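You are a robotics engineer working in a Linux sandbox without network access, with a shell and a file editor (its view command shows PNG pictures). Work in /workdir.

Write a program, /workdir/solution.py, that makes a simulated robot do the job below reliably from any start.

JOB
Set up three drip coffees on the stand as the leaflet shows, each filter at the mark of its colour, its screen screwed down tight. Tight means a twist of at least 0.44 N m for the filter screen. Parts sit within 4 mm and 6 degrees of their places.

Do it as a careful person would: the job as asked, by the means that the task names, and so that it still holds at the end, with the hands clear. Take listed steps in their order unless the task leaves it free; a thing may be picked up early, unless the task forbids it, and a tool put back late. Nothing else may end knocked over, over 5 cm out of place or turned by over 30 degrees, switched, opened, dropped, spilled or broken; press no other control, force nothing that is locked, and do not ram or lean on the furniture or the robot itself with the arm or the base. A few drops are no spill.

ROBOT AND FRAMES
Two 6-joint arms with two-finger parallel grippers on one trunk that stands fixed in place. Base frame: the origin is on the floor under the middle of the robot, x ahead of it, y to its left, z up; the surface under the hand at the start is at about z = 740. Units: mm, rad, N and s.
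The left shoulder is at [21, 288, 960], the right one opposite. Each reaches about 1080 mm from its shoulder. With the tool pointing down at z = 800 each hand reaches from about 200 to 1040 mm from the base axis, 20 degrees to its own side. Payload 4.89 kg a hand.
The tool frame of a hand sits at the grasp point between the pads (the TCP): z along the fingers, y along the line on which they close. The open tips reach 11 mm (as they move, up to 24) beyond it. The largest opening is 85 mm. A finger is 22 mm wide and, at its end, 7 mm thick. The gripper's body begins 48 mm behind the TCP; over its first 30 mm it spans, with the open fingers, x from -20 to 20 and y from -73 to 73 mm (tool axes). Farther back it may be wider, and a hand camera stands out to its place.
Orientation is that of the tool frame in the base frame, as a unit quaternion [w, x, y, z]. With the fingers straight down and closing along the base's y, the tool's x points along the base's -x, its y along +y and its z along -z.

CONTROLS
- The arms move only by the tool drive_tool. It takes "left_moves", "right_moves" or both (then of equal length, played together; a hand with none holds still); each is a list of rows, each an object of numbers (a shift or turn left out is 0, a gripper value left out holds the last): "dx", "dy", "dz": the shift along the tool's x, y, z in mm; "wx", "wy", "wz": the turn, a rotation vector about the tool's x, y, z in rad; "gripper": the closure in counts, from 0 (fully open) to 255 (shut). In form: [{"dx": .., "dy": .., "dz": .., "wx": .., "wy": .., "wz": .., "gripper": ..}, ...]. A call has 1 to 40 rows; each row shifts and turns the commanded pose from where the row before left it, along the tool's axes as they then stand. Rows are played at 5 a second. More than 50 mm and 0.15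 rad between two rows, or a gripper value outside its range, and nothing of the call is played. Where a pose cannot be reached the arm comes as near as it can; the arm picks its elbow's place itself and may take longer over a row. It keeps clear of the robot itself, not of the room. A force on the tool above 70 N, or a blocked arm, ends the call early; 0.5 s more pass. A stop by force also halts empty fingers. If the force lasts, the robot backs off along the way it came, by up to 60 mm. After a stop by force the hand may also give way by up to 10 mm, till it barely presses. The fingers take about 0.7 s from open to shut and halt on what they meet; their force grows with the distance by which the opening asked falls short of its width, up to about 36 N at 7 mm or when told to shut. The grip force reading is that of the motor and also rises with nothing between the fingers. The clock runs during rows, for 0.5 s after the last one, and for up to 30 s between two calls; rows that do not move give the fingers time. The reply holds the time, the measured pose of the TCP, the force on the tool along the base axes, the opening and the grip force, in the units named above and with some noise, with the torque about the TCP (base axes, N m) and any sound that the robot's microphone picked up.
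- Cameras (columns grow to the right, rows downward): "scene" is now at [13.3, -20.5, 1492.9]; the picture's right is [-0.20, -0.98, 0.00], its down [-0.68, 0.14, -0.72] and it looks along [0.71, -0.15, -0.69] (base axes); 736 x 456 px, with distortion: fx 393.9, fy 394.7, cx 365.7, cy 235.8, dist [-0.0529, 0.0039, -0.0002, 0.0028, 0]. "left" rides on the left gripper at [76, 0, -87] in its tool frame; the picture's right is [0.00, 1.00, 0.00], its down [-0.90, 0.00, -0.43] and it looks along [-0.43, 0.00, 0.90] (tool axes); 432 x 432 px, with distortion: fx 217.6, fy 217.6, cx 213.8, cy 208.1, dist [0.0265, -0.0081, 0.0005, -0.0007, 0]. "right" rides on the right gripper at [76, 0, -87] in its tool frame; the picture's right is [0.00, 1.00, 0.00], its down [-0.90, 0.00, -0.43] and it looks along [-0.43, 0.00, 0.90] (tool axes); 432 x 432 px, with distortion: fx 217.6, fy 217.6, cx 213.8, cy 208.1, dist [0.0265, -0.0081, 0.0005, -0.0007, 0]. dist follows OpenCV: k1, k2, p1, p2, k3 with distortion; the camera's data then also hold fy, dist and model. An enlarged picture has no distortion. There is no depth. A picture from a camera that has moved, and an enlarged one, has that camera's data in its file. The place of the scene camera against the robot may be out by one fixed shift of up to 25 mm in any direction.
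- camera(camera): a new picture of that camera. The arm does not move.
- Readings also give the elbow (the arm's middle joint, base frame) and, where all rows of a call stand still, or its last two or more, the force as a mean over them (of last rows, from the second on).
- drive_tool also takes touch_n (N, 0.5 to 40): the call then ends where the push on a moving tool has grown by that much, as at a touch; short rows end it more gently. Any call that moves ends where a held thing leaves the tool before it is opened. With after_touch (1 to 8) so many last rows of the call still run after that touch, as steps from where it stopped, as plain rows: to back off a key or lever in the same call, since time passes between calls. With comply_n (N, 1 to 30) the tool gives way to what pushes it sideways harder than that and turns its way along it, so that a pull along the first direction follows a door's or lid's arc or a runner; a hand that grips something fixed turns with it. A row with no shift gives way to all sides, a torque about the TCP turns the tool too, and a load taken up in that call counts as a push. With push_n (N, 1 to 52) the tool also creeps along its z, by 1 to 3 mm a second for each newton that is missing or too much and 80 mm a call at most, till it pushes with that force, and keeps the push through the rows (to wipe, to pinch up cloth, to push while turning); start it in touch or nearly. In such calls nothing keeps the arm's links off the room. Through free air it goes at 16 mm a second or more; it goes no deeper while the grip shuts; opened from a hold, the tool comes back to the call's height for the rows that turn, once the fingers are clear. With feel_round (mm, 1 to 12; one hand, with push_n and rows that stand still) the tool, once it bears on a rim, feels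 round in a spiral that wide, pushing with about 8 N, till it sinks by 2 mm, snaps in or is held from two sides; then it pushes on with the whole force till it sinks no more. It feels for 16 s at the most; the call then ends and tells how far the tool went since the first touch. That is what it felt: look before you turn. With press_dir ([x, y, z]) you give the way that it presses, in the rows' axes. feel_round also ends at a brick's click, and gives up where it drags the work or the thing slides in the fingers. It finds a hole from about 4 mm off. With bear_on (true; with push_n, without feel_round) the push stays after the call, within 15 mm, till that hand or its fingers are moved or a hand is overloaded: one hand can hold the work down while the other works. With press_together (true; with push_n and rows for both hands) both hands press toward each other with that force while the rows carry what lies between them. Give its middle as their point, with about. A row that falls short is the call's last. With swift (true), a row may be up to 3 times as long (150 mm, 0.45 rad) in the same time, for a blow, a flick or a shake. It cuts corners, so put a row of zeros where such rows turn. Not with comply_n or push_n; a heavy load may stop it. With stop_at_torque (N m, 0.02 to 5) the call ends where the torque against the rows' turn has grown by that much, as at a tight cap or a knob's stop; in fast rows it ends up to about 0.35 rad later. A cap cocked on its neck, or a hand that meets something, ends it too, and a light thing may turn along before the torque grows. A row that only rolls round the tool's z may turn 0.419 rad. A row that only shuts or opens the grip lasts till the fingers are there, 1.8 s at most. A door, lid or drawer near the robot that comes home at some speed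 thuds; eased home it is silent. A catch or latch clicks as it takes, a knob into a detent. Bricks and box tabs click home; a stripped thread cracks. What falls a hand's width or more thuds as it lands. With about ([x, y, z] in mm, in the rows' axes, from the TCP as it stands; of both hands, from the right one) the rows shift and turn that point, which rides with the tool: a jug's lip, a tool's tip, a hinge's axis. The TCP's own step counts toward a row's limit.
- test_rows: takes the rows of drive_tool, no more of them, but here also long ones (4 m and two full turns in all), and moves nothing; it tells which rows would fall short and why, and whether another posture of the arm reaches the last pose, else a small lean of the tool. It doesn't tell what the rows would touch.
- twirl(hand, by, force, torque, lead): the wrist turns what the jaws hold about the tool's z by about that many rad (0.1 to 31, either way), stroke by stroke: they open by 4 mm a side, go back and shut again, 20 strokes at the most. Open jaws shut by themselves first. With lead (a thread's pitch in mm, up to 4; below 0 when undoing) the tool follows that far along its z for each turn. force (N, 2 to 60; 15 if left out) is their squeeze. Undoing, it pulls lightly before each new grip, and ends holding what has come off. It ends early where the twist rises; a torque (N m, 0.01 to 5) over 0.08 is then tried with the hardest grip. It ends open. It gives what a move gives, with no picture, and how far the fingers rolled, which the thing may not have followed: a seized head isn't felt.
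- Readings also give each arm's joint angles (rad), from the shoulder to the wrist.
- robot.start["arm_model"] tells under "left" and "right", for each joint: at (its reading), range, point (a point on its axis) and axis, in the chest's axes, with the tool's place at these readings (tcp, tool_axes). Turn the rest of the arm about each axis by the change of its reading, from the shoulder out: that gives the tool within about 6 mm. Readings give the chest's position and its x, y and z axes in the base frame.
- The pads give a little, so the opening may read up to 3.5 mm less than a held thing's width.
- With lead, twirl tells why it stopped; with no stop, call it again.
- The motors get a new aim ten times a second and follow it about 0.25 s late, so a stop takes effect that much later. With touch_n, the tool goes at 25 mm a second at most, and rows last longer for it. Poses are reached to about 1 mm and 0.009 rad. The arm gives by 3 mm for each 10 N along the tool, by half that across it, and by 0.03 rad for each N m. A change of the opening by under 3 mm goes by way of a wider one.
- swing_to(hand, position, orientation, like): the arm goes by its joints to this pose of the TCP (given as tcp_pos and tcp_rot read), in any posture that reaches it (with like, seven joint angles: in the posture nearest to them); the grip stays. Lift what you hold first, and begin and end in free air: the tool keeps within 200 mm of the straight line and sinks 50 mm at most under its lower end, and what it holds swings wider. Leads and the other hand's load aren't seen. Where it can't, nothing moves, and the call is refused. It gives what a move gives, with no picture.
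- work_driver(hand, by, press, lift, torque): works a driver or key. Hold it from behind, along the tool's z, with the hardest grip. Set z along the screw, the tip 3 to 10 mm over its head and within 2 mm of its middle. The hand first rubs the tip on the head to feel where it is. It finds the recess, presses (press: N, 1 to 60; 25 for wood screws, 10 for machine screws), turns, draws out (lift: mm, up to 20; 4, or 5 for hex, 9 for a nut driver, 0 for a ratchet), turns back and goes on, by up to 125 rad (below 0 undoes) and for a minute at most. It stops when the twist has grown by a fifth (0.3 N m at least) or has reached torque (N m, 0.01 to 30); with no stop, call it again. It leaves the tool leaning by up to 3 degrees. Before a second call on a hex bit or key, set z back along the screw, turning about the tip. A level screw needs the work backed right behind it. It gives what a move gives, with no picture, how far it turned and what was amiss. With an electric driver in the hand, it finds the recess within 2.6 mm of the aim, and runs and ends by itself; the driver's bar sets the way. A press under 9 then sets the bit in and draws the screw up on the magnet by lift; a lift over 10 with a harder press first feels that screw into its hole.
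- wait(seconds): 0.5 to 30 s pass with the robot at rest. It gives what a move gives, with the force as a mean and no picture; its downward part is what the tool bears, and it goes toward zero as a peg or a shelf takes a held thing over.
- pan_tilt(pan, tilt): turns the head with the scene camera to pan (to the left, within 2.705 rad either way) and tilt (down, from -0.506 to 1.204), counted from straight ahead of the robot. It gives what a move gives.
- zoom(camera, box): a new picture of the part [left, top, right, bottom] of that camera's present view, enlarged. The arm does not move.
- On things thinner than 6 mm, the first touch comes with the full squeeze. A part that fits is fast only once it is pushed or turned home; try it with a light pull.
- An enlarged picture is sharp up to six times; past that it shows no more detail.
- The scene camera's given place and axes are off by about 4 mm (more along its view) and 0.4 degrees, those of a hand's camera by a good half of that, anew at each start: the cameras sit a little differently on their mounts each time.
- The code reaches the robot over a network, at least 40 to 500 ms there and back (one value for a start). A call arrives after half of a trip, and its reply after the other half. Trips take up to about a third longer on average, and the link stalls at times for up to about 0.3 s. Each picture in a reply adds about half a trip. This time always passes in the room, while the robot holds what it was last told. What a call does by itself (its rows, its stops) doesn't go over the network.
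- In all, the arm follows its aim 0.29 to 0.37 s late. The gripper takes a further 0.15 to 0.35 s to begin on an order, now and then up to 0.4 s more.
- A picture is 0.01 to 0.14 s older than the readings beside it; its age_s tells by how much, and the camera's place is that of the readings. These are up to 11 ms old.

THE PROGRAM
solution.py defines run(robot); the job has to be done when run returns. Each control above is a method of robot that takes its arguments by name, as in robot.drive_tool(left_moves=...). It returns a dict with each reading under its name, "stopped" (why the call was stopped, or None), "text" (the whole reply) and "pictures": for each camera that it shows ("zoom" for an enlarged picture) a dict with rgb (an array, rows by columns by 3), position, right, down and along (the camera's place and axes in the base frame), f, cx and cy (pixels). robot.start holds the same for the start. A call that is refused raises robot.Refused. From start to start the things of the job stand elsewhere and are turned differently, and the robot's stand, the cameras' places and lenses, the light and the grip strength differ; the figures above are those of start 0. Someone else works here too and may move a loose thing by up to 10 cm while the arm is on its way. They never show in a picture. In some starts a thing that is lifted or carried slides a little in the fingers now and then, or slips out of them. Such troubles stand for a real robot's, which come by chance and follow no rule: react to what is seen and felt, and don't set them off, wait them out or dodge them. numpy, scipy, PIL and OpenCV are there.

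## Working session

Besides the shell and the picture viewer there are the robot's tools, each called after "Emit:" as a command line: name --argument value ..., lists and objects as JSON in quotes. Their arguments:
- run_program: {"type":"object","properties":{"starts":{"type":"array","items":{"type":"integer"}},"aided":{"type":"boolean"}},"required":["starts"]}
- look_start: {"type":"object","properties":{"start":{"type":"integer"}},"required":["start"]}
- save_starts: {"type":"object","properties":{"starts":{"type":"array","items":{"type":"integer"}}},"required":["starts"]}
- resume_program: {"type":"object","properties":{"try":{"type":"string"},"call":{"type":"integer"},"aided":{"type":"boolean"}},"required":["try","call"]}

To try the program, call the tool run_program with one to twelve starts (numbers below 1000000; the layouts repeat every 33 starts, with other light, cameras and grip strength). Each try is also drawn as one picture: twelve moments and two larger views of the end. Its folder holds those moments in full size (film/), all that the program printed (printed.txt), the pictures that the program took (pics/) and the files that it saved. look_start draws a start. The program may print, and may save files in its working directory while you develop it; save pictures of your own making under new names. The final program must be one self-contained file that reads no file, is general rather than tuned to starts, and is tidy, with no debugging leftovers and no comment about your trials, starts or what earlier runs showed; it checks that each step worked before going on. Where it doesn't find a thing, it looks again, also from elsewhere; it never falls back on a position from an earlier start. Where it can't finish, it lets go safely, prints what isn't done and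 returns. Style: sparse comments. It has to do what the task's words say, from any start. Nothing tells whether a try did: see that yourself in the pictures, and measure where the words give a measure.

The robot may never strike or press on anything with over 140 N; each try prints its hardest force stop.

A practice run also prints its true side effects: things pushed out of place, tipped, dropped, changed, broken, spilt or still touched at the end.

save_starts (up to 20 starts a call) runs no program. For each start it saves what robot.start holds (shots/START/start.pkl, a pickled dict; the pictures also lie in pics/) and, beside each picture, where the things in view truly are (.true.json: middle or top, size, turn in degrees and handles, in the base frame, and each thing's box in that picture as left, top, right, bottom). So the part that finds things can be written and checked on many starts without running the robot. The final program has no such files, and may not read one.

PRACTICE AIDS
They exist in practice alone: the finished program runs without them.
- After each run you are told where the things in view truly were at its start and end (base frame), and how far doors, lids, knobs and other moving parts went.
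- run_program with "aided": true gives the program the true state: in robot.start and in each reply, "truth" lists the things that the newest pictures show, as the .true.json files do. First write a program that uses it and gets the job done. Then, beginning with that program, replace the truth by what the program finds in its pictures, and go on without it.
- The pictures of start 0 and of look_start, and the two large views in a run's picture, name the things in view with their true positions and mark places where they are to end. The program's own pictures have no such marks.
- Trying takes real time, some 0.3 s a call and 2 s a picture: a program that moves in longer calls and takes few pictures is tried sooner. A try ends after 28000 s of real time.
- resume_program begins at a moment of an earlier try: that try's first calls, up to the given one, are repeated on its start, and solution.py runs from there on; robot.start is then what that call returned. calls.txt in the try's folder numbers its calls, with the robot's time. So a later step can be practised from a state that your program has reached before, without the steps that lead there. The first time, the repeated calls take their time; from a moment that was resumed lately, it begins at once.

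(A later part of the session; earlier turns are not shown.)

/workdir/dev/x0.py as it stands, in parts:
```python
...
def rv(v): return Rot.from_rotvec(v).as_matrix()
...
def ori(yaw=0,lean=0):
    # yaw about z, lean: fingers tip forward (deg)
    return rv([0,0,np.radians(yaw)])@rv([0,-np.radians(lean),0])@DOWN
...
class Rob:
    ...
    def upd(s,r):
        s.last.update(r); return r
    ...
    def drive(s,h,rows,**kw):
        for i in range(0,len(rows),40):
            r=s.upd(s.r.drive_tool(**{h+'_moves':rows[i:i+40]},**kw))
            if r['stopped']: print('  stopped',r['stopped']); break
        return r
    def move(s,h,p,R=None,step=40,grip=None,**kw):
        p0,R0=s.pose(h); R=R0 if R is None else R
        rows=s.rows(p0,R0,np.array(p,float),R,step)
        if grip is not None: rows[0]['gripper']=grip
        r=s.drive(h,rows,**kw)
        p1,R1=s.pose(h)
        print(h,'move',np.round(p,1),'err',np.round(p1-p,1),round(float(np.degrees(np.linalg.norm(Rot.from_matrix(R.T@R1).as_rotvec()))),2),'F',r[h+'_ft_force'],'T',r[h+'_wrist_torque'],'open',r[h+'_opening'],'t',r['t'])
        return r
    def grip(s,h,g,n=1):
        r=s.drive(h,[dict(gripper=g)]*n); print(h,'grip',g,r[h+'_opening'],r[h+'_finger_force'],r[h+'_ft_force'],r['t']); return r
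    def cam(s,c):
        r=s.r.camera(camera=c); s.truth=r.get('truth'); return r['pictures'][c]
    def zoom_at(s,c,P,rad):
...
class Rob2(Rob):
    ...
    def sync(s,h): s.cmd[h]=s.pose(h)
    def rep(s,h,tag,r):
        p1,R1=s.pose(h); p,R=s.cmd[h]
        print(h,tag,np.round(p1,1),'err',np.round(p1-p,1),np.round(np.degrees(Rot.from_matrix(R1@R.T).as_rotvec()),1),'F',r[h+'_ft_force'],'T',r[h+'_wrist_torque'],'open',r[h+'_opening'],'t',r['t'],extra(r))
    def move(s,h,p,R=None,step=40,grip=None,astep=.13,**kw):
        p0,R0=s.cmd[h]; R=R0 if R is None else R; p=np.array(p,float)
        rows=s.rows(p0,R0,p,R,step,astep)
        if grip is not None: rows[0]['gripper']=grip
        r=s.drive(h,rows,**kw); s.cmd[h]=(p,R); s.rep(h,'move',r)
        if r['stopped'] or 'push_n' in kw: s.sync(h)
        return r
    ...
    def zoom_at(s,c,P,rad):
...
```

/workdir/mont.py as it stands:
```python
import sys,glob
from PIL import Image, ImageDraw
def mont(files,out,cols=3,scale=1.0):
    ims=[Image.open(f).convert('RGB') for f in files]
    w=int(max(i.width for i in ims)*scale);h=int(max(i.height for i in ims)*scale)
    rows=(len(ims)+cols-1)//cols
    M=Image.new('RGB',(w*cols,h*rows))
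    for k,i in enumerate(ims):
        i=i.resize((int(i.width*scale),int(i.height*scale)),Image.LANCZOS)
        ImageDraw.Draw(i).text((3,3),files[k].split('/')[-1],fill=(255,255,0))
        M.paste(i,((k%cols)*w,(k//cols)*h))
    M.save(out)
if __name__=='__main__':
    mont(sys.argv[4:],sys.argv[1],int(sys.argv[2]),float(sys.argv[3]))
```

```bash
cd /workdir; grep -v 'T coffee' runs/008_start3/printed.txt | grep -v '^right_\|^chest'; python3 mont.py pics/a.png 2 1 $(ls runs/008_start3/pics/*zoom.png | tail -5)
```

```text
right move [833.7 -70.4 902.2] err [ 0.7 -0.1  0.2] [0.  0.2 0. ] F [-0.4, -0.1, 0.7] T [-0.02, 0.0, -0.01] open 24.2 t 196.0 []
left move [559.6 150.  960.6] err [-0.4  0.   0.6] [-0.3 -0.  -0. ] F [-0.2, 0.1, -0.1] T [0.02, 0.0, -0.01] open 75.3 t 198.7 []
left move [ 559.7  150.6 1000.8] err [-0.3  0.6  0.8] [-0.2 -0.2 -0.2] F [-0.3, 0.2, 0.9] T [0.01, -0.04, 0.02] open 75.3 t 201.5 []
left move [ 560.2  150.7 1000. ] err [0.2 0.7 0. ] [-0.   0.1 -0.2] F [-0.3, 0.5, -0.1] T [-0.03, 0.01, -0.03] open 75.3 t 204.9 []
left move [ 559.7  150.6 1000.1] err [-0.3  0.6  0.1] [-0.   0.  -0.2] F [0.6, 0.5, 0.4] T [-0.03, 0.0, 0.0] open 75.3 t 208.1 []
t: 208.1
left_tcp_pos: [559.7, 150.6, 1000.1]
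left_tcp_rot: [0.573, 0.001, 0.819, -0.001]
left_ft_force: [0.6, 0.5, 0.4]
left_wrist_torque: [-0.03, 0.0, 0.0]
left_opening: 75.3
left_finger_force: 0.0
left_joint angles: [0.421, 0.405, 0.0, 2.334, 3.93, 1.962, 0.15]
left_elbow: [208.6, 346.7, 1349.2]
left joints allow a turn about the tool's z of: [3.142, -2.793]
head pan, tilt: [-0.176, 0.808]
left move [692.8 -68.8 909.6] err [0.8 1.2 0.3] [-0.1 -0.  -0.1] F [-0.4, -0.7, 0.4] T [0.0, -0.02, -0.01] open 75.3 t 210.4 []
left move [776.8 -69.1 878.8] err [0.2 0.9 0.3] [-0.1 -0.  -0.1] F [0.5, -0.1, 0.4] T [-0.01, -0.01, 0.01] open 75.3 t 211.7 []
    T red drip saucer [833.0, -71.0, 827.0] -106.0 0 [817.0, 836.0] {}
    T milk glass [833.0, -70.0, 788.0] -179.0 0 [752.0, 824.0] {}
    T gold filter cup [832.0, -72.0, 852.0] 139.0 0 [827.0, 877.0] {}
    T filter screen [832.0, -72.0, 871.0] -49.0 0 [850.0, 892.0] {}
left move [828.1 -69.4 860.5] err [-0.2  0.6  0.8] [-0.1 -0.  -0.1] F [-0.3, -0.2, -0.8] T [0.03, 0.01, -0.03] open 75.3 t 214.7 []
    T red drip saucer [833.0, -71.0, 827.0] -106.0 0 [817.0, 836.0] {}
    T milk glass [833.0, -70.0, 788.0] -179.0 0 [752.0, 824.0] {}
    T gold filter cup [832.0, -72.0, 852.0] 139.0 0 [827.0, 877.0] {}
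    T filter screen [832.0, -72.0, 871.0] -49.0 0 [850.0, 892.0] {}
t: 214.7
left_tcp_pos: [828.1, -69.4, 860.5]
left_tcp_rot: [0.574, 0.0, 0.819, -0.001]
left_ft_force: [-0.3, -0.2, -0.8]
left_wrist_torque: [0.03, 0.01, -0.03]
left_opening: 75.3
left_finger_force: 0.0
left_joint angles: [0.55, 1.182, 0.0, 1.15, 3.499, 2.082, 0.206]
left_elbow: [393.0, 209.4, 1122.3]
left joints allow a turn about the tool's z of: [3.142, -2.793]
head pan, tilt: [-0.176, 0.808]
```

View /workdir/pics/a.png

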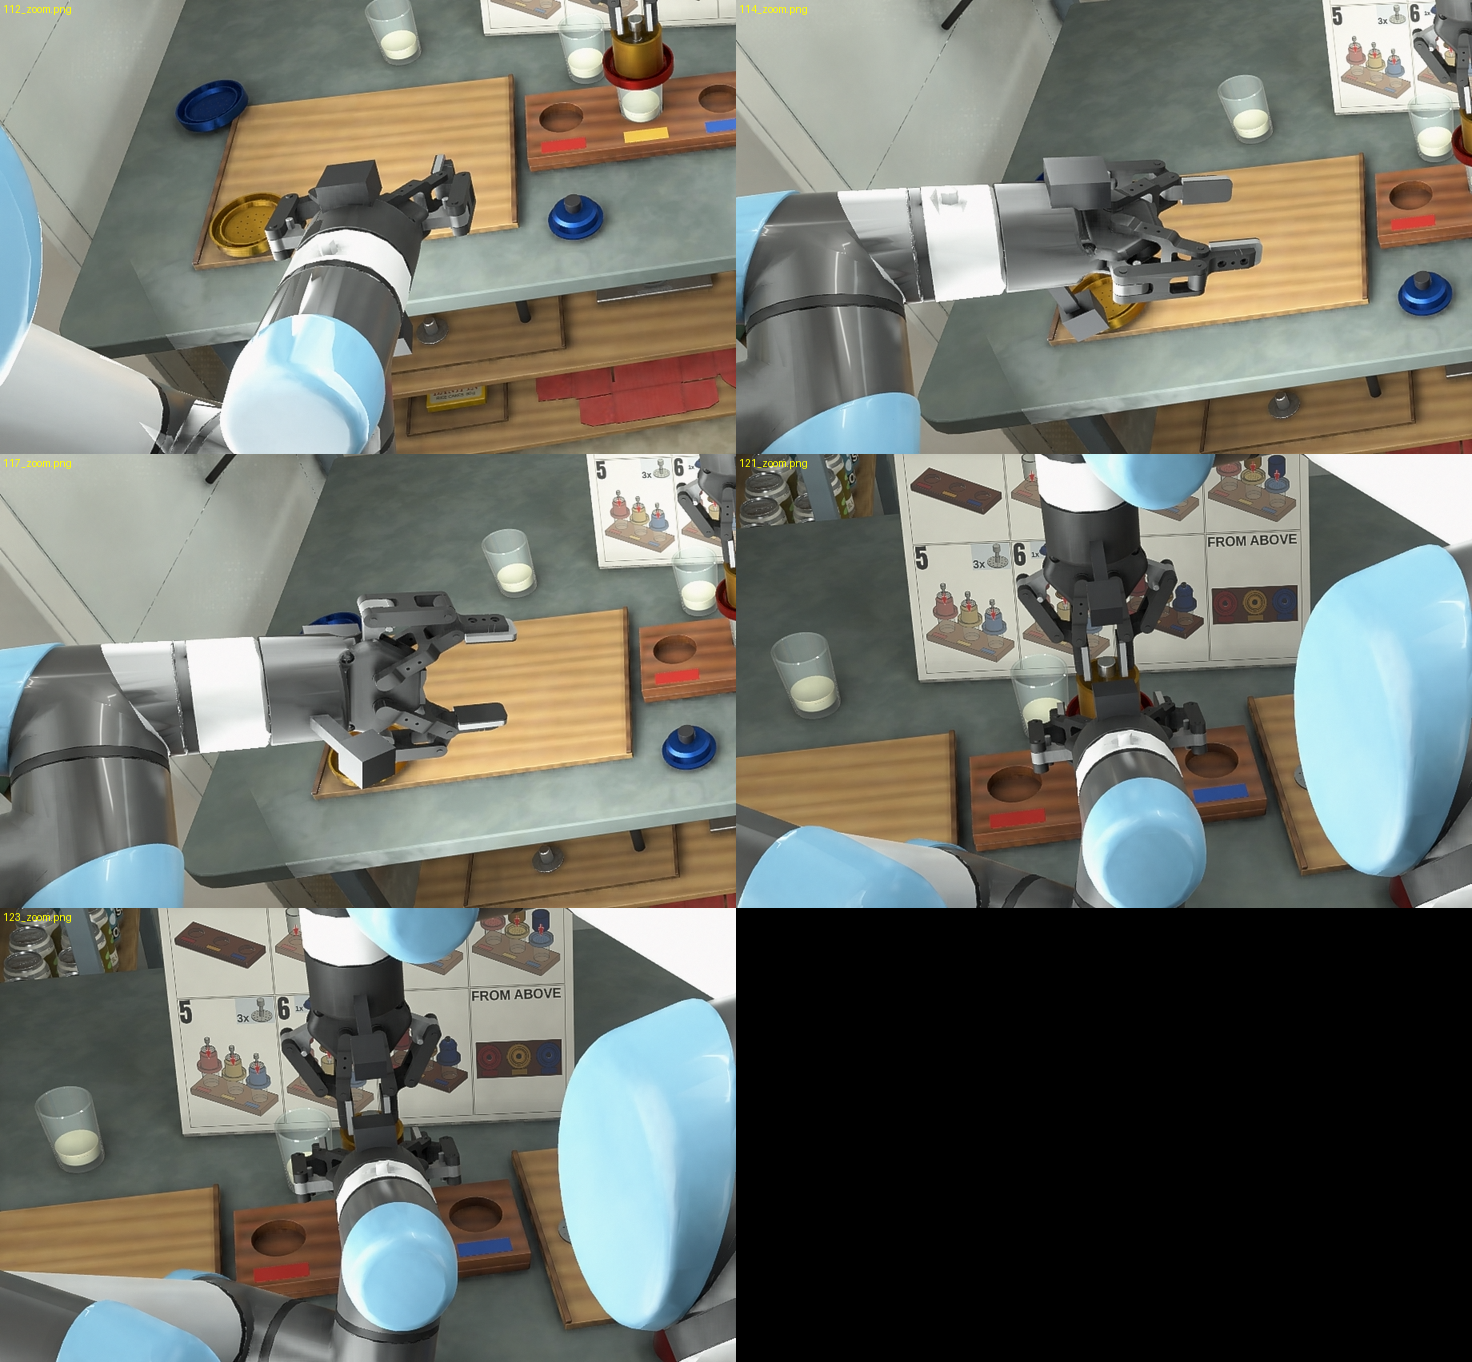

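```bash
cd /workdir; cat dev/x0.py > solution.py; cat >> solution.py <<'E'
def run(robot):
    B=Rob2(robot); h='right'; g='left'
    W=np.array([832.5,-69.8,870])
    B.grip(g,255)
    def truth():
        B.cam('right'); print('    ',[(t['name'][-6:],t['centre'],t['yaw'],t['tilt']) for t in B.truth if np.hypot(*(np.array(t['centre'][:2])-W[:2]))<6])
    truth()
    z=902
    for s in range(8):
        B.grip(h,180)
        B.move(h,[W[0],W[1],z],ori(100)); B.grip(h,255)
        for i in range(4):
            p,R=B.cmd[h]
            r=B.move(h,p,R@rv([0,0,.8]),astep=.12,stop_at_torque=0.3)
            r2=B.upd(robot.wait(seconds=.5)); print('      ',r2['right_wrist_torque'],r2['left_wrist_torque'],r2['right_ft_force'],r2['left_ft_force'])
            if r['stopped']: break
        truth()
        if r['stopped']: break
        B.grip(h,180)
        B.move(h,[W[0],W[1],z],ori(0))
    for i in range(12):
        p,R=B.cmd[h]
        r=B.move(h,p,R@rv([0,0,.04]))
        r2=B.upd(robot.wait(seconds=.5)); print('      ',r2['right_wrist_torque'],r2['left_wrist_torque'],r2['right_ft_force'],r2['left_ft_force'])
        if i%3==2: truth()
E
```

```text
(no output)
```

Emit:
resume_program --try "008_start3" --call 98 --aided true

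```text
start 3: the program ran to its end; ended at 434 s after 144 calls; force stops 0; side effects: ca cup gold is still touched; picture: runs/009_start3/film.png
truly, at the start (base frame, mm): coffee stand middle [825.0, -70.0, 752.0], turned -90.0 degrees; milk glass middle [1020.0, 222.0, 776.0], turned 105.0 degrees; red drip saucer middle [739.0, 136.0, 757.0], turned -174.0 degrees; red filter cup middle [650.0, -318.0, 765.0], turned -58.0 degrees; red filter lid middle [707.0, -411.0, 766.0], turned 77.0 degrees; milk glass middle [858.0, 272.0, 784.0], turned -179.0 degrees; gold drip saucer middle [727.0, 353.0, 757.0], turned 59.0 degrees; gold filter cup middle [692.0, -116.0, 765.0], turned 0.0 degrees; gold filter lid middle [689.0, -591.0, 758.0], turned 6.0 degrees; milk glass middle [940.0, -12.0, 776.0], turned 172.0 degrees; blue drip saucer middle [940.0, 436.0, 752.0], turned -91.0 degrees; blue filter cup middle [970.0, -380.0, 765.0], turned 14.0 degrees; blue filter lid middle [687.0, 19.0, 758.0], turned -160.0 degrees; filter screen middle [809.0, -264.0, 769.0], turned -78.0 degrees; filter screen middle [892.0, -442.0, 769.0], turned -50.0 degrees; filter screen middle [741.0, -493.0, 769.0], turned -37.0 degrees
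truly, at the end (base frame, mm): coffee stand middle [825.0, -70.0, 752.0], turned -90.0 degrees; milk glass middle [1020.0, 222.0, 776.0], turned 105.0 degrees; red drip saucer middle [834.0, -68.0, 827.0], turned -107.0 degrees; red filter cup middle [650.0, -318.0, 765.0], turned -58.0 degrees; milk glass middle [834.0, -69.0, 788.0], turned -179.0 degrees; gold drip saucer middle [727.0, 353.0, 757.0], turned 59.0 degrees; gold filter cup middle [833.0, -69.0, 852.0], turned 139.0 degrees; gold filter lid middle [689.0, -591.0, 758.0], turned 6.0 degrees; milk glass middle [940.0, -12.0, 776.0], turned 172.0 degrees; blue drip saucer middle [940.0, 436.0, 752.0], turned -91.0 degrees; blue filter lid middle [687.0, 19.0, 758.0], turned -160.0 degrees; filter screen middle [809.0, -264.0, 769.0], turned -78.0 degrees; filter screen middle [892.0, -442.0, 769.0], turned -50.0 degrees; filter screen middle [833.0, -69.0, 866.0], turned -30.0 degrees; leaflet middle [1111.0, -102.0, 873.0], turned -96.0 degrees; bamboo board middle [815.0, 245.0, 746.0], turned -90.0 degrees
', [833.0, -69.0, 866.0], -30.0, 0)]
right move [831.7 -70.2 901.4] err [-0.8 -0.4 -0.6] [ 0.4  0.1 -0.2] F [-0.1, 0.3, -0.4] T [0.02, -0.01, -0.01] open 25.0 t 417.0 []
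       [-0.03, 0.01, 0.01] [0.06, -0.02, 0.03] [0.5, 0.3, -0.2] [-0.6, -0.3, 2.7]
right move [831.6 -70.2 901.4] err [-0.9 -0.4 -0.6] [ 0.4  0.1 -0.6] F [0.2, 0.8, 0.4] T [-0.03, 0.01, 0.02] open 25.0 t 419.0 []
       [-0.01, -0.03, 0.0] [0.07, -0.04, 0.0] [-0.1, -1.0, 0.8] [-0.1, -0.3, 2.0]
right move [831.5 -70.2 901.5] err [-1.  -0.4 -0.5] [ 0.2  0.1 -0.5] F [0.2, 0.2, -1.4] T [0.02, -0.01, 0.01] open 25.0 t 421.0 []
       [0.01, -0.01, -0.01] [0.08, -0.05, 0.0] [-0.4, -0.3, 0.1] [0.9, -0.7, 2.6]
     [('saucer', [834.0, -68.0, 827.0], -107.0, 0), (' glass', [834.0, -69.0, 788.0], -179.0, 0), ('er cup', [833.0, -69.0, 852.0], 139.0, 0), ('screen', [833.0, -69.0, 866.0], -30.0, 0)]
right move [831.3 -70.9 901.7] err [-1.2 -1.1 -0.3] [ 0.4  0.1 -0.4] F [0.0, -0.3, 0.1] T [0.03, 0.02, 0.02] open 25.0 t 423.0 []
       [0.0, 0.02, 0.0] [0.08, -0.04, -0.02] [0.0, 0.3, -0.7] [-0.3, -0.7, 2.9]
right move [831.5 -70.6 902.2] err [-1.  -0.8  0.2] [ 0.   0.1 -0.7] F [0.0, 0.2, 0.3] T [-0.01, 0.01, 0.01] open 25.0 t 425.0 []
       [-0.01, -0.03, -0.03] [0.07, -0.05, -0.02] [-0.5, 0.8, -0.5] [-0.1, -0.7, 3.0]
right move [831.3 -70.5 902.3] err [-1.2 -0.7  0.3] [ 0.   0.1 -0.5] F [-0.4, -0.1, 0.4] T [0.0, -0.03, 0.0] open 25.0 t 426.9 []
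       [0.03, 0.02, 0.0] [0.08, 0.01, -0.04] [-0.9, 0.6, 0.1] [-0.7, 0.3, 2.4]
     [('saucer', [834.0, -68.0, 827.0], -107.0, 0), (' glass', [834.0, -69.0, 788.0], -179.0, 0), ('er cup', [833.0, -69.0, 852.0], 139.0, 0), ('screen', [833.0, -69.0, 866.0], -30.0, 0)]
right move [831.3 -70.5 902.4] err [-1.2 -0.7  0.4] [ 0.   0.1 -0.3] F [-0.2, 0.0, 0.9] T [0.0, 0.03, 0.01] open 25.0 t 429.0 []
       [-0.02, 0.01, 0.0] [0.07, 0.0, -0.03] [-0.8, -0.6, -0.1] [0.2, 0.4, 2.0]
right move [831.2 -70.5 902.4] err [-1.3 -0.7  0.4] [ 0.   0.  -0.6] F [0.0, -0.5, -1.3] T [0.0, 0.0, 0.03] open 25.0 t 431.0 []
       [0.02, 0.0, -0.03] [0.1, -0.06, 0.0] [0.2, 0.5, 0.6] [0.5, 0.3, 3.1]
right move [831.2 -70.5 902.5] err [-1.3 -0.7  0.5] [ 0.   0.  -0.3] F [0.0, 0.0, -0.1] T [0.0, 0.0, 0.01] open 25.0 t 432.9 []
       [-0.03, 0.02, 0.01] [0.08, -0.01, 0.01] [-0.1, -0.3, 0.8] [0.4, -0.4, 2.8]
     [('saucer', [834.0, -68.0, 827.0], -107.0, 0), (' glass', [834.0, -69.0, 788.0], -179.0, 0), ('er cup', [833.0, -69.0, 852.0], 139.0, 0), ('screen', [833.0, -69.0, 866.0], -30.0, 0)]
```

```bash
cd /workdir; cut -c1-260 runs/009_start3/printed.txt | sed 's/right move//; s/open.* t / t /'
```

```text
left grip 255 54.4 44.6 [0.6, -0.2, 2.8] 217.8
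     [('saucer', [833.0, -69.0, 827.0], -106.0, 0), (' glass', [833.0, -70.0, 788.0], -179.0, 0), ('er cup', [833.0, -69.0, 852.0], 140.0, 0), ('screen', [833.0, -69.0, 871.0], -49.0, 0)]
right grip 180 24.5 0.0 [-0.5, 0.4, 0.0] 218.7
 [832.1 -70.1 902.6] err [-0.4 -0.3  0.6] [-0.1 -0.1 -0. ] F [0.3, -0.6, -0.1] T [-0.02, 0.02, 0.01]  t 222.2 []
right grip 255 15.7 44.7 [2.7, -0.5, 0.4] 223.5
 [832.1 -70.  901.9] err [-0.4 -0.2 -0.1] [ 0.1 -0.1 -0.1] F [-0.4, -0.2, -0.1] T [-0.06, 0.01, 0.06]  t 225.6 []
       [-0.03, 0.0, 0.03] [0.06, -0.01, -0.04] [0.3, 0.3, 0.0] [0.3, 0.4, 4.2]
 [831.5 -69.7 901.8] err [-1.   0.1 -0.2] [-0.1 -0.2  0. ] F [2.8, 0.2, -0.2] T [0.0, -0.05, 0.04]  t 228.8 []
       [0.0, -0.05, 0.03] [0.02, -0.03, -0.02] [1.6, -0.1, 0.0] [-2.4, 0.0, 2.0]
 [831.9 -69.9 902.1] err [-0.6 -0.1  0.1] [-0.2 -0.2 -0.3] F [1.0, 2.8, -0.9] T [0.0, -0.05, 0.02]  t 232.9 []
       [0.02, -0.03, 0.06] [0.06, 0.01, -0.03] [0.3, 2.9, -1.3] [-0.1, -2.5, 4.0]
 [832.4 -69.3 902. ] err [-0.1  0.5  0. ] [-0.1 -0.1 -0. ] F [0.2, 2.3, -2.3] T [-0.01, 0.02, 0.05]  t 236.0 []
       [-0.02, -0.06, 0.02] [0.07, -0.04, -0.02] [0.5, 2.1, -1.3] [-0.9, -1.8, 3.7]
     [('saucer', [833.0, -70.0, 827.0], -106.0, 0), (' glass', [833.0, -70.0, 788.0], -179.0, 0), ('er cup', [832.0, -70.0, 853.0], 140.0, 0), ('screen', [832.0, -70.0, 871.0], 128.0, 0)]
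right grip 180 25.2 0.0 [0.7, 0.1, 0.1] 239.4
 [831.6 -69.7 901.8] err [-0.9  0.1 -0.2] [ 0.2 -0.1 -0.1] F [-0.2, 0.2, -0.4] T [0.01, 0.02, 0.01]  t 242.5 []
right grip 180 25.2 0.1 [0.3, 0.2, 0.8] 243.4
 [832.  -69.8 902.3] err [-0.5  0.   0.3] [ 0.3  0.  -0.3] F [0.3, 0.6, 0.0] T [0.0, 0.02, -0.03]  t 246.9 []
right grip 255 15.9 45.3 [1.4, 0.4, 0.3] 248.4
 [832.  -69.6 902.4] err [-0.5  0.2  0.4] [ 0.2 -0.3 -0.3] F [0.3, -0.2, 0.2] T [0.03, -0.01, 0.03]  t 250.5 []
       [0.03, 0.01, 0.01] [0.06, 0.04, -0.02] [0.0, 0.2, 0.1] [-1.1, 0.1, 3.4]
 [831.8 -69.7 902.2] err [-0.7  0.1  0.2] [ 0.  -0.2 -0.2] F [0.8, 1.3, 0.2] T [-0.03, 0.0, 0.09]  t 253.7 []
       [0.01, -0.01, 0.04] [0.1, 0.01, -0.06] [0.7, 1.0, 0.3] [-1.7, -1.7, 3.8]
 [832.  -69.8 901.7] err [-0.5  0.  -0.3] [-0.1 -0.2 -0. ] F [0.8, 1.1, 0.5] T [-0.03, 0.02, 0.03]  t 256.9 []
       [0.0, 0.03, 0.05] [0.07, 0.0, -0.02] [0.9, 0.9, 0.0] [-1.8, -0.4, 3.1]
 [832.4 -69.5 901.5] err [-0.1  0.3 -0.5] [-0.2 -0.2 -0.2] F [0.6, 0.9, 0.6] T [0.03, -0.02, 0.04]  t 260.0 []
       [0.0, -0.01, 0.03] [0.04, -0.01, -0.04] [0.0, 0.2, 0.5] [-0.3, -1.2, 2.1]
     [('saucer', [833.0, -69.0, 827.0], -106.0, 0), (' glass', [833.0, -70.0, 788.0], -179.0, 0), ('er cup', [832.0, -70.0, 852.0], 140.0, 0), ('screen', [832.0, -70.0, 869.0], -55.0, 0)]
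right grip 180 25.5 0.2 [0.3, -0.3, 0.0] 263.1
 [831.6 -70.1 902. ] err [-0.9 -0.3  0. ] [ 0.2 -0.2 -0.1] F [0.8, 0.2, 0.4] T [0.02, 0.01, -0.01]  t 266.2 []
right grip 180 25.7 0.1 [0.0, 0.1, 0.9] 267.2
 [832.1 -70.3 902.1] err [-0.4 -0.5  0.1] [ 0.2  0.  -0.3] F [0.1, -0.4, 1.2] T [0.01, 0.01, -0.02]  t 270.7 []
right grip 255 16.2 44.9 [1.3, 0.8, -0.2] 272.0
 [831.9 -70.  902.2] err [-0.6 -0.2  0.2] [ 0.1 -0.2 -0.3] F [0.6, 0.0, 2.4] T [0.02, 0.02, 0.05]  t 274.2 []
       [-0.02, 0.0, 0.04] [0.08, 0.01, -0.01] [0.0, -0.4, 2.8] [-0.5, -0.6, 2.9]
 [831.6 -70.  902.1] err [-0.9 -0.2  0.1] [ 0.  -0.3 -0.1] F [0.3, 1.8, 0.1] T [0.06, 0.0, 0.05]  t 277.4 []
       [0.03, 0.0, 0.04] [0.14, -0.04, -0.05] [0.1, 1.8, -0.4] [-0.7, -1.3, 2.8]
 [831.6 -69.1 902.2] err [-0.9  0.7  0.2] [-0.2 -0.2 -0.2] F [0.6, 0.7, 0.1] T [0.0, 0.0, 0.05]  t 280.7 []
       [-0.01, 0.03, 0.04] [0.12, 0.02, -0.05] [0.5, 1.1, 0.3] [-0.4, -0.9, 2.9]
 [831.8 -69.2 902. ] err [-0.7  0.6  0. ] [-0.1 -0.1 -0.3] F [1.4, 1.7, 0.3] T [-0.01, 0.01, 0.07]  t 283.8 []
       [-0.01, -0.01, 0.02] [0.15, 0.0, -0.04] [2.0, 1.6, -0.8] [-1.4, -1.5, 3.7]
     [('saucer', [833.0, -69.0, 827.0], -106.0, 0), (' glass', [833.0, -70.0, 788.0], -179.0, 0), ('er cup', [832.0, -70.0, 852.0], 139.0, 0), ('screen', [832.0, -70.0, 868.0], 121.0, 0)]
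right grip 180 25.3 0.0 [0.2, -0.5, -0.4] 286.3
 [831.4 -69.7 901.5] err [-1.1  0.1 -0.5] [ 0.3 -0.1 -0.3] F [0.3, -0.7, 0.3] T [0.01, 0.01, 0.02]  t 289.4 []
right grip 180 25.3 0.1 [0.6, 0.0, -1.1] 290.3
 [831.3 -70.2 901.6] err [-1.2 -0.4 -0.4] [ 0.3  0.  -0.4] F [-0.1, -0.2, -0.7] T [-0.03, -0.01, 0.01]  t 293.8 []
right grip 255 15.8 45.0 [2.8, 1.4, -0.4] 295.4
 [831.8 -70.3 901.5] err [-0.7 -0.5 -0.5] [ 0.4 -0.2 -0.2] F [1.0, 2.0, -0.6] T [0.04, -0.02, 0.01]  t 297.5 []
       [0.01, -0.02, 0.04] [0.07, -0.05, -0.06] [1.7, 1.3, 0.1] [-1.4, -0.6, 4.3]
 [832.1 -69.6 901.6] err [-0.4  0.2 -0.4] [ 0.  -0.2 -0.2] F [0.4, 0.2, -1.7] T [0.0, -0.03, 0.04]  t 301.6 []
       [-0.01, -0.03, 0.02] [0.07, -0.03, -0.03] [0.8, 1.1, -2.3] [-0.1, -0.7, 4.1]
 [832.2 -69.5 901.7] err [-0.3  0.3 -0.3] [-0.1 -0.3 -0. ] F [0.1, 1.2, -2.1] T [-0.03, -0.03, 0.05]  t 304.7 []
       [0.02, -0.01, 0.05] [0.03, 0.01, -0.05] [-0.3, 1.4, -2.4] [-1.0, -1.2, 3.8]
 [831.7 -69.7 901.5] err [-0.8  0.1 -0.5] [-0.1 -0.3 -0.7] F [2.1, 1.6, -1.8] T [0.01, -0.05, 0.01]  t 307.9 []
       [-0.01, -0.04, 0.0] [0.08, -0.05, -0.02] [2.9, 2.2, -1.6] [-2.9, -1.5, 3.0]
     [('saucer', [833.0, -69.0, 827.0], -106.0, 0), (' glass', [833.0, -69.0, 788.0], -179.0, 0), ('er cup', [832.0, -70.0, 852.0], 139.0, 0), ('screen', [832.0, -70.0, 868.0], -62.0, 0)]
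right grip 180 25.4 0.1 [0.2, 0.1, -0.1] 311.3
 [831.8 -69.8 902.4] err [-0.7  0.   0.4] [ 0.1  0.1 -0.6] F [0.3, 0.4, -0.7] T [-0.03, 0.02, 0.04]  t 314.4 []
right grip 180 25.4 0.2 [0.3, 0.0, 0.3] 315.3
 [831.8 -69.9 902.3] err [-0.7 -0.1  0.3] [ 0.1  0.1 -0.3] F [-0.6, -0.2, 0.2] T [0.01, 0.0, -0.03]  t 318.8 []
right grip 255 15.5 44.7 [3.0, 0.6, 0.7] 320.1
 [832.4 -69.6 902. ] err [-0.1  0.2  0. ] [ 0.1 -0.1 -0.2] F [0.1, 0.1, 1.5] T [0.04, 0.03, 0.09]  t 322.2 []
       [-0.03, -0.05, 0.01] [0.11, 0.06, -0.02] [0.6, -0.1, 2.6] [-1.3, 0.8, 2.4]
 [832.2 -69.7 901.8] err [-0.3  0.1 -0.2] [ 0.1 -0.2 -0.4] F [1.9, 0.8, 0.0] T [0.01, 0.01, 0.07]  t 325.4 []
       [0.01, 0.0, 0.0] [0.06, -0.04, -0.02] [0.7, 1.3, -1.5] [-1.7, -1.7, 3.6]
 [832.1 -69.4 901.6] err [-0.4  0.4 -0.4] [ 0.  -0.3 -0.4] F [0.3, 1.3, 0.3] T [-0.01, -0.02, 0.09]  t 328.6 []
       [-0.02, -0.01, 0.06] [0.08, -0.03, -0.02] [1.5, 1.7, -0.5] [-0.9, 0.0, 2.7]
 [832.2 -69.7 901.5] err [-0.3  0.1 -0.5] [ 0.  -0.2 -0.5] F [0.7, 2.1, -1.3] T [0.0, 0.04, 0.04]  t 331.7 []
       [0.02, -0.01, 0.07] [0.14, -0.1, -0.04] [2.1, 3.1, -0.1] [-2.7, -2.6, 2.2]
     [('saucer', [833.0, -69.0, 827.0], -106.0, 0), (' glass', [834.0, -69.0, 788.0], -180.0, 0), ('er cup', [832.0, -70.0, 852.0], 139.0, 0), ('screen', [832.0, -70.0, 867.0], 114.0, 0)]
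right grip 180 25.1 0.0 [0.3, -0.5, 0.6] 334.2
 [831.5 -70.  902.4] err [-1.  -0.2  0.4] [ 0.  -0.1 -0.5] F [-0.4, -0.2, 0.2] T [0.01, 0.0, -0.03]  t 337.3 []
right grip 180 25.1 0.1 [0.2, 0.0, -0.5] 338.2
 [832.5 -70.1 901.6] err [ 0.  -0.3 -0.4] [ 0.2  0.1 -0.3] F [-0.1, 0.2, 0.6] T [0.0, -0.03, 0.02]  t 341.7 []
right grip 255 15.5 44.8 [2.0, 0.6, 0.4] 343.0
 [832.2 -70.2 901.6] err [-0.3 -0.4 -0.4] [ 0.3 -0.1 -0.3] F [0.8, 1.4, 0.5] T [0.01, 0.0, 0.07]  t 345.1 []
       [0.02, 0.01, 0.06] [0.08, -0.01, -0.03] [0.4, 0.5, -0.1] [-0.7, 0.2, 3.0]
 [831.6 -70.1 901.3] err [-0.9 -0.3 -0.7] [ 0.1 -0.2 -0.3] F [0.9, 2.8, 0.3] T [0.05, -0.05, 0.03]  t 348.3 []
       [0.0, -0.05, 0.02] [0.03, -0.04, -0.04] [0.4, 1.0, 0.4] [-0.6, -1.8, 3.0]
 [831.7 -69.7 901.2] err [-0.8  0.1 -0.8] [ 0.1 -0.  -0.4] F [0.9, 3.0, 0.5] T [0.04, -0.04, 0.15]  t 351.5 []
       [0.02, -0.02, 0.11] [0.12, 0.03, -0.11] [1.0, 2.3, 0.4] [-0.8, -2.9, 2.6]
 [832.1 -70.2 901.6] err [-0.4 -0.4 -0.4] [ 0.3 -0.4 -0. ] F [2.5, 1.2, -1.1] T [0.04, -0.05, 0.24]  t 355.0 []
       [0.05, -0.08, 0.23] [0.04, 0.0, -0.24] [1.6, 1.1, 0.4] [-1.3, -0.8, 3.6]
     [('saucer', [833.0, -70.0, 827.0], -107.0, 0), (' glass', [834.0, -69.0, 788.0], -180.0, 0), ('er cup', [833.0, -70.0, 852.0], 139.0, 0), ('screen', [833.0, -70.0, 866.0], -30.0, 0)]
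right grip 180 25.2 0.0 [0.6, 1.0, -0.3] 357.5
 [831.7 -69.9 901.6] err [-0.8 -0.1 -0.4] [ 0.3  0.1 -0.6] F [-0.2, 0.1, -0.4] T [-0.02, -0.01, -0.02]  t 360.6 []
right grip 180 25.2 0.1 [-0.2, 0.5, 0.3] 361.5
 [831.9 -69.9 901.8] err [-0.6 -0.1 -0.2] [ 0.2  0.  -0.3] F [-0.7, -0.3, 0.4] T [0.0, -0.01, 0.0]  t 365.0 []
right grip 255 15.8 45.0 [2.3, 0.0, 0.6] 366.4
 [832.2 -70.2 902. ] err [-0.3 -0.4  0. ] [ 0.  -0.3 -0.1] F [0.3, -0.4, -0.1] T [0.02, 0.0, 0.1]  t 369.3 []
       [0.01, -0.02, 0.09] [0.03, -0.02, -0.08] [0.8, 0.2, 0.9] [0.3, 0.0, 2.7]
 [831.9 -69.6 901.7] err [-0.6  0.2 -0.3] [ 0.  -0.2  0.2] F [0.4, -0.1, -0.1] T [-0.01, -0.01, 0.3]  t 372.8 []
       [0.0, 0.0, 0.29] [0.05, 0.02, -0.27] [0.4, -0.7, -0.2] [-0.4, 0.8, 2.9]
 [831.8 -69.6 901.7] err [-0.7  0.2 -0.3] [ 0.1 -0.3 -0.3] F [0.9, 1.3, 0.2] T [0.02, 0.0, 0.1]  t 376.0 []
       [0.0, -0.02, 0.07] [0.04, -0.05, -0.1] [0.5, 2.8, 0.1] [-0.4, -2.3, 3.0]
 [832.6 -69.4 901.9] err [ 0.1  0.4 -0.1] [ 0.1 -0.2  0.2] F [0.4, -0.1, 0.7] T [0.01, 0.0, 0.29]  t 379.6 []
       [0.03, 0.0, 0.21] [0.04, -0.03, -0.2] [0.4, 0.6, -0.1] [-1.1, 0.4, 2.1]
     [('saucer', [834.0, -69.0, 827.0], -107.0, 0), (' glass', [834.0, -69.0, 788.0], -179.0, 0), ('er cup', [833.0, -70.0, 852.0], 139.0, 0), ('screen', [833.0, -70.0, 866.0], -30.0, 0)]
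right grip 180 25.0 0.2 [0.0, 0.2, 0.1] 382.0
 [832.2 -69.6 902.1] err [-0.3  0.2  0.1] [ 0.3  0.1 -0.5] F [0.2, 0.9, 0.3] T [0.01, 0.0, -0.04]  t 385.1 []
right grip 180 25.0 0.1 [-0.7, -0.7, 0.5] 386.0
 [832.1 -70.3 901.6] err [-0.4 -0.5 -0.4] [ 0.1 -0.2 -0.3] F [1.3, 0.9, 0.9] T [-0.01, 0.01, 0.01]  t 389.7 []
right grip 255 15.6 45.0 [2.8, 0.0, -0.3] 391.3
 [832.3 -70.4 901.7] err [-0.2 -0.6 -0.3] [ 0.1 -0.1 -0.3] F [-0.1, 0.0, 0.6] T [0.02, -0.02, 0.13]  t 394.2 []
       [-0.02, -0.01, 0.12] [0.07, -0.01, -0.1] [0.2, -0.5, 0.8] [-1.3, 0.6, 2.7]
 [832.3 -69.8 901.7] err [-0.2  0.  -0.3] [ 0.   0.  -0.1] F [-0.1, 0.8, -0.3] T [0.0, -0.01, 0.29]  t 397.8 []
       [0.02, 0.03, 0.26] [0.06, -0.02, -0.24] [0.0, 0.3, -0.1] [0.2, -0.5, 3.6]
 [831.1 -69.3 901.8] err [-1.4  0.5 -0.2] [ 0.2 -0.2 -0.6] F [1.1, 2.3, -0.5] T [0.05, -0.02, 0.1]  t 401.0 []
       [0.04, 0.01, 0.12] [0.13, -0.02, -0.06] [1.5, 2.4, -0.1] [-1.1, -2.2, 2.3]
 [832.5 -69.8 902.1] err [0.  0.  0.1] [ 0.2 -0.1  0.2] F [1.2, 0.1, 0.2] T [0.01, -0.03, 0.26]  t 404.6 []
       [-0.02, -0.03, 0.27] [0.07, -0.03, -0.24] [0.7, -0.9, -0.5] [-2.3, -0.9, 3.0]
     [('saucer', [834.0, -69.0, 827.0], -108.0, 0), (' glass', [834.0, -69.0, 788.0], -179.0, 0), ('er cup', [833.0, -70.0, 852.0], 138.0, 0), ('screen', [833.0, -70.0, 866.0], -30.0, 0)]
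right grip 180 25.0 0.0 [0.5, 0.0, 0.6] 407.0
 [831.5 -69.9 902.1] err [-1.  -0.1  0.1] [ 0.3  0.2 -0.5] F [0.1, -0.3, -0.6] T [-0.01, -0.03, 0.01]  t 410.2 []
 [832.1 -70.  902.3] err [-0.4 -0.2  0.3] [ 0.3  0.1 -0.3] F [0.7, 0.3, -0.1] T [-0.02, 0.01, 0.01]  t 411.1 []
       [0.04, 0.0, 0.0] [0.07, -0.03, 0.0] [-0.6, 0.1, -0.1] [-0.2, 0.0, 2.0]
 [831.9 -70.3 901.2] err [-0.6 -0.5 -0.8] [ 0.3  0.1 -0.2] F [-0.1, 0.1, 0.0] T [0.01, -0.03, 0.01]  t 413.0 []
       [-0.01, 0.03, -0.01] [0.07, -0.03, 0.03] [-0.7, 0.1, 1.1] [-0.7, 0.0, 3.6]
 [831.8 -70.3 901.3] err [-0.7 -0.5 -0.7] [ 0.4  0.1 -0.5] F [0.8, 0.0, -0.4] T [-0.03, 0.03, 0.01]  t 415.0 []
       [0.01, 0.02, -0.01] [0.06, -0.01, 0.01] [0.1, -0.5, -0.7] [-0.3, -0.5, 2.6]
     [('saucer', [834.0, -68.0, 827.0], -107.0, 0), (' glass', [834.0, -69.0, 788.0], -179.0, 0), ('er cup', [833.0, -69.0, 852.0], 139.0, 0), ('screen', [833.0, -69.0, 866.0], -30.0, 0)]
 [831.7 -70.2 901.4] err [-0.8 -0.4 -0.6] [ 0.4  0.1 -0.2] F [-0.1, 0.3, -0.4] T [0.02, -0.01, -0.01]  t 417.0 []
       [-0.03, 0.01, 0.01] [0.06, -0.02, 0.03] [0.5, 0.3, -0.2] [-0.6, -0.3, 2.7]
 [831.6 -70.2 901.4] err [-0.9 -0.4 -0.6] [ 0.4  0.1 -0.6] F [0.2, 0.8, 0.4] T [-0.03, 0.01, 0.02]  t 419.0 []
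       [-0.01, -0.03, 0.0] [0.07, -0.04, 0.0] [-0.1, -1.0, 0.8] [-0.1, -0.3, 2.0]
 [831.5 -70.2 901.5] err [-1.  -0.4 -0.5] [ 0.2  0.1 -0.5] F [0.2, 0.2, -1.4] T [0.02, -0.01, 0.01]  t 421.0 []
       [0.01, -0.01, -0.01] [0.08, -0.05, 0.0] [-0.4, -0.3, 0.1] [0.9, -0.7, 2.6]
     [('saucer', [834.0, -68.0, 827.0], -107.0, 0), (' glass', [834.0, -69.0, 788.0], -179.0, 0), ('er cup', [833.0, -69.0, 852.0], 139.0, 0), ('screen', [833.0, -69.0, 866.0], -30.0, 0)]
 [831.3 -70.9 901.7] err [-1.2 -1.1 -0.3] [ 0.4  0.1 -0.4] F [0.0, -0.3, 0.1] T [0.03, 0.02, 0.02]  t 423.0 []
       [0.0, 0.02, 0.0] [0.08, -0.04, -0.02] [0.0, 0.3, -0.7] [-0.3, -0.7, 2.9]
 [831.5 -70.6 902.2] err [-1.  -0.8  0.2] [ 0.   0.1 -0.7] F [0.0, 0.2, 0.3] T [-0.01, 0.01, 0.01]  t 425.0 []
       [-0.01, -0.03, -0.03] [0.07, -0.05, -0.02] [-0.5, 0.8, -0.5] [-0.1, -0.7, 3.0]
 [831.3 -70.5 902.3] err [-1.2 -0.7  0.3] [ 0.   0.1 -0.5] F [-0.4, -0.1, 0.4] T [0.0, -0.03, 0.0]  t 426.9 []
       [0.03, 0.02, 0.0] [0.08, 0.01, -0.04] [-0.9, 0.6, 0.1] [-0.7, 0.3, 2.4]
     [('saucer', [834.0, -68.0, 827.0], -107.0, 0), (' glass', [834.0, -69.0, 788.0], -179.0, 0), ('er cup', [833.0, -69.0, 852.0], 139.0, 0), ('screen', [833.0, -69.0, 866.0], -30.0, 0)]
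 [831.3 -70.5 902.4] err [-1.2 -0.7  0.4] [ 0.   0.1 -0.3] F [-0.2, 0.0, 0.9] T [0.0, 0.03, 0.01]  t 429.0 []
       [-0.02, 0.01, 0.0] [0.07, 0.0, -0.03] [-0.8, -0.6, -0.1] [0.2, 0.4, 2.0]
 [831.2 -70.5 902.4] err [-1.3 -0.7  0.4] [ 0.   0.  -0.6] F [0.0, -0.5, -1.3] T [0.0, 0.0, 0.03]  t 431.0 []
       [0.02, 0.0, -0.03] [0.1, -0.06, 0.0] [0.2, 0.5, 0.6] [0.5, 0.3, 3.1]
 [831.2 -70.5 902.5] err [-1.3 -0.7  0.5] [ 0.   0.  -0.3] F [0.0, 0.0, -0.1] T [0.0, 0.0, 0.01]  t 432.9 []
       [-0.03, 0.02, 0.01] [0.08, -0.01, 0.01] [-0.1, -0.3, 0.8] [0.4, -0.4, 2.8]
     [('saucer', [834.0, -68.0, 827.0], -107.0, 0), (' glass', [834.0, -69.0, 788.0], -179.0, 0), ('er cup', [833.0, -69.0, 852.0], 139.0, 0), ('screen', [833.0, -69.0, 866.0], -30.0, 0)]
```

```bash
cd /workdir; cat dev/x0.py > solution.py; cat >> solution.py <<'E'
def run(robot):
    B=Rob2(robot); h='right'; g='left'
    W=np.array([832.5,-69.8,870])
    def truth():
        B.cam('right'); print('    ',[(t['name'][-6:],t['centre'],t['yaw'],t['tilt']) for t in B.truth if np.hypot(*(np.array(t['centre'][:2])-W[:2]))<6][2:])
    def sweep(n=14,a=.06):
        out=[]
        for i in range(n):
            r=B.drive(h,[dict(wz=a)]); out.append((round((r['right_wrist_torque'][2]-r['left_wrist_torque'][2])/2,2),r['right_opening']))
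        B.sync(h); print(out, r['right_finger_force'],r['right_ft_force'])
    B.grip(h,190)
    B.move(h,[W[0],W[1],902],ori(40)); B.grip(h,255); sweep(); truth()
    B.grip(h,190)
    B.move(h,[W[0],W[1],898],ori(40)); B.grip(h,255); B.zoom_at(h,W+[0,0,10],35); sweep(); truth()
    B.grip(h,190)
    B.move(h,[W[0],W[1],899],ori(40))
    r=B.upd(robot.twirl(hand=h,by=2,force=60,torque=0.55,lead=1.0)); B.rep(h,'twirl',r); B.sync(h); truth()
E
```

```text
(no output)
```

Emit:
resume_program --try "009_start3" --call 214 --aided true

```text
start 3: the program ran to its end; ended at 463 s after 44 calls; force stops 0; side effects: ca cup gold is still touched; picture: runs/010_start3/film.png
truly, at the start (base frame, mm): coffee stand middle [825.0, -70.0, 752.0], turned -90.0 degrees; milk glass middle [1020.0, 222.0, 776.0], turned 105.0 degrees; red drip saucer middle [739.0, 136.0, 757.0], turned -174.0 degrees; red filter cup middle [650.0, -318.0, 765.0], turned -58.0 degrees; red filter lid middle [707.0, -411.0, 766.0], turned 77.0 degrees; milk glass middle [858.0, 272.0, 784.0], turned -179.0 degrees; gold drip saucer middle [727.0, 353.0, 757.0], turned 59.0 degrees; gold filter cup middle [692.0, -116.0, 765.0], turned 0.0 degrees; gold filter lid middle [689.0, -591.0, 758.0], turned 6.0 degrees; milk glass middle [940.0, -12.0, 776.0], turned 172.0 degrees; blue drip saucer middle [940.0, 436.0, 752.0], turned -91.0 degrees; blue filter cup middle [970.0, -380.0, 765.0], turned 14.0 degrees; blue filter lid middle [687.0, 19.0, 758.0], turned -160.0 degrees; filter screen middle [809.0, -264.0, 769.0], turned -78.0 degrees; filter screen middle [892.0, -442.0, 769.0], turned -50.0 degrees; filter screen middle [741.0, -493.0, 769.0], turned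 -37.0 degrees
truly, at the end (base frame, mm): coffee stand middle [825.0, -70.0, 752.0], turned -90.0 degrees; milk glass middle [1020.0, 222.0, 776.0], turned 105.0 degrees; red drip saucer middle [834.0, -69.0, 827.0], turned -108.0 degrees; red filter cup middle [650.0, -318.0, 765.0], turned -58.0 degrees; milk glass middle [834.0, -70.0, 788.0], turned -179.0 degrees; gold filter cup middle [833.0, -69.0, 852.0], turned 139.0 degrees; gold filter lid middle [689.0, -591.0, 758.0], turned 6.0 degrees; milk glass middle [940.0, -12.0, 776.0], turned 172.0 degrees; blue drip saucer middle [940.0, 436.0, 752.0], turned -91.0 degrees; blue filter cup middle [970.0, -380.0, 765.0], turned 14.0 degrees; blue filter lid middle [687.0, 19.0, 758.0], turned -160.0 degrees; filter screen middle [809.0, -264.0, 769.0], turned -78.0 degrees; filter screen middle [833.0, -69.0, 866.0], turned -30.0 degrees; leaflet middle [1111.0, -102.0, 873.0], turned -96.0 degrees; bamboo board middle [815.0, 245.0, 746.0], turned -90.0 degrees; bamboo board middle [815.0, -385.0, 746.0], turned -90.0 degrees
right grip 190 22.0 0.1 [0.0, -0.4, 0.0] 413.1
right move [832.8 -69.8 901.5] err [ 0.3  0.  -0.5] [-0.2 -0.2  0.1] F [0.4, 0.1, -0.4] T [0.01, 0.01, -0.01] open 22.0 t 415.0 []
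right grip 255 15.6 44.7 [-0.9, 0.0, 0.5] 416.5
[(0.28, 15.6), (0.23, 16.0), (0.2, 16.0), (0.14, 16.0), (0.11, 16.0), (0.08, 15.8), (0.15, 15.8), (0.24, 15.8), (0.29, 15.8), (0.29, 15.8), (0.23, 15.8), (0.2, 15.8), (0.16, 15.8), (0.11, 15.7)] 44.9 [-0.3, 0.2, 0.2]
     [('er cup', [833.0, -70.0, 852.0], 139.0, 0), ('screen', [833.0, -70.0, 866.0], -30.0, 0)]
right grip 190 22.2 0.0 [0.2, -0.5, 1.0] 431.0
right move [832.1 -70.6 898.1] err [-0.4 -0.8  0.1] [-0.1 -0.  -0.2] F [0.0, 0.3, -0.6] T [0.01, -0.01, 0.01] open 22.2 t 433.1 []
right grip 255 15.6 44.6 [-0.1, 0.8, -0.1] 434.4
    T coffee stand [825.0, -70.0, 752.0] -90.0 0 [740.0, 764.0] {}
    T red drip saucer [834.0, -69.0, 827.0] -108.0 0 [817.0, 836.0] {}
    T milk glass [834.0, -70.0, 788.0] -179.0 0 [752.0, 824.0] {}
    T gold filter cup [833.0, -69.0, 852.0] 139.0 0 [827.0, 877.0] {}
    T filter screen [833.0, -69.0, 866.0] -30.0 0 [845.0, 887.0] {}
[(0.29, 15.6), (0.26, 16.0), (0.18, 16.0), (0.17, 16.0), (0.1, 16.0), (0.06, 15.6), (0.15, 15.6), (0.23, 15.6), (0.3, 15.6), (0.3, 15.8), (0.22, 15.8), (0.2, 15.8), (0.15, 15.8), (0.08, 15.7)] 44.6 [0.2, 0.2, -0.6]
     [('er cup', [833.0, -70.0, 852.0], 138.0, 0), ('screen', [833.0, -70.0, 866.0], -30.0, 0)]
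right grip 190 21.0 0.1 [0.2, 0.2, -0.3] 450.5
right move [832.7 -69.9 899.2] err [ 0.2 -0.1  0.2] [-0.   0.1 -0.1] F [-0.1, 0.6, -0.7] T [0.0, -0.03, -0.04] open 21.0 t 452.6 []
right twirl [832.5 -69.8 898.7] err [ 0.   0.  -0.3] [ 1.000e-01  0.000e+00 -1.147e+02] F [1.2, 0.8, -0.6] T [-0.01, 0.0, 0.0] open 24.0 t 462.4 ['fingers rolled: 2.007', 'strokes: 2']
     [('er cup', [833.0, -69.0, 852.0], 139.0, 0), ('screen', [833.0, -69.0, 866.0], -30.0, 0)]
```

```bash
cd /workdir; cat runs/010_start3/printed.txt | grep -v '  T '; cp $(ls runs/010_start3/pics/*zoom.png | tail -1) pics/a.png
```

```text
right grip 190 22.0 0.1 [0.0, -0.4, 0.0] 413.1
right move [832.8 -69.8 901.5] err [ 0.3  0.  -0.5] [-0.2 -0.2  0.1] F [0.4, 0.1, -0.4] T [0.01, 0.01, -0.01] open 22.0 t 415.0 []
right grip 255 15.6 44.7 [-0.9, 0.0, 0.5] 416.5
[(0.28, 15.6), (0.23, 16.0), (0.2, 16.0), (0.14, 16.0), (0.11, 16.0), (0.08, 15.8), (0.15, 15.8), (0.24, 15.8), (0.29, 15.8), (0.29, 15.8), (0.23, 15.8), (0.2, 15.8), (0.16, 15.8), (0.11, 15.7)] 44.9 [-0.3, 0.2, 0.2]
     [('er cup', [833.0, -70.0, 852.0], 139.0, 0), ('screen', [833.0, -70.0, 866.0], -30.0, 0)]
right grip 190 22.2 0.0 [0.2, -0.5, 1.0] 431.0
right move [832.1 -70.6 898.1] err [-0.4 -0.8  0.1] [-0.1 -0.  -0.2] F [0.0, 0.3, -0.6] T [0.01, -0.01, 0.01] open 22.2 t 433.1 []
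right grip 255 15.6 44.6 [-0.1, 0.8, -0.1] 434.4
[(0.29, 15.6), (0.26, 16.0), (0.18, 16.0), (0.17, 16.0), (0.1, 16.0), (0.06, 15.6), (0.15, 15.6), (0.23, 15.6), (0.3, 15.6), (0.3, 15.8), (0.22, 15.8), (0.2, 15.8), (0.15, 15.8), (0.08, 15.7)] 44.6 [0.2, 0.2, -0.6]
     [('er cup', [833.0, -70.0, 852.0], 138.0, 0), ('screen', [833.0, -70.0, 866.0], -30.0, 0)]
right grip 190 21.0 0.1 [0.2, 0.2, -0.3] 450.5
right move [832.7 -69.9 899.2] err [ 0.2 -0.1  0.2] [-0.   0.1 -0.1] F [-0.1, 0.6, -0.7] T [0.0, -0.03, -0.04] open 21.0 t 452.6 []
right twirl [832.5 -69.8 898.7] err [ 0.   0.  -0.3] [ 1.000e-01  0.000e+00 -1.147e+02] F [1.2, 0.8, -0.6] T [-0.01, 0.0, 0.0] open 24.0 t 462.4 ['fingers rolled: 2.007', 'strokes: 2']
     [('er cup', [833.0, -69.0, 852.0], 139.0, 0), ('screen', [833.0, -69.0, 866.0], -30.0, 0)]
```

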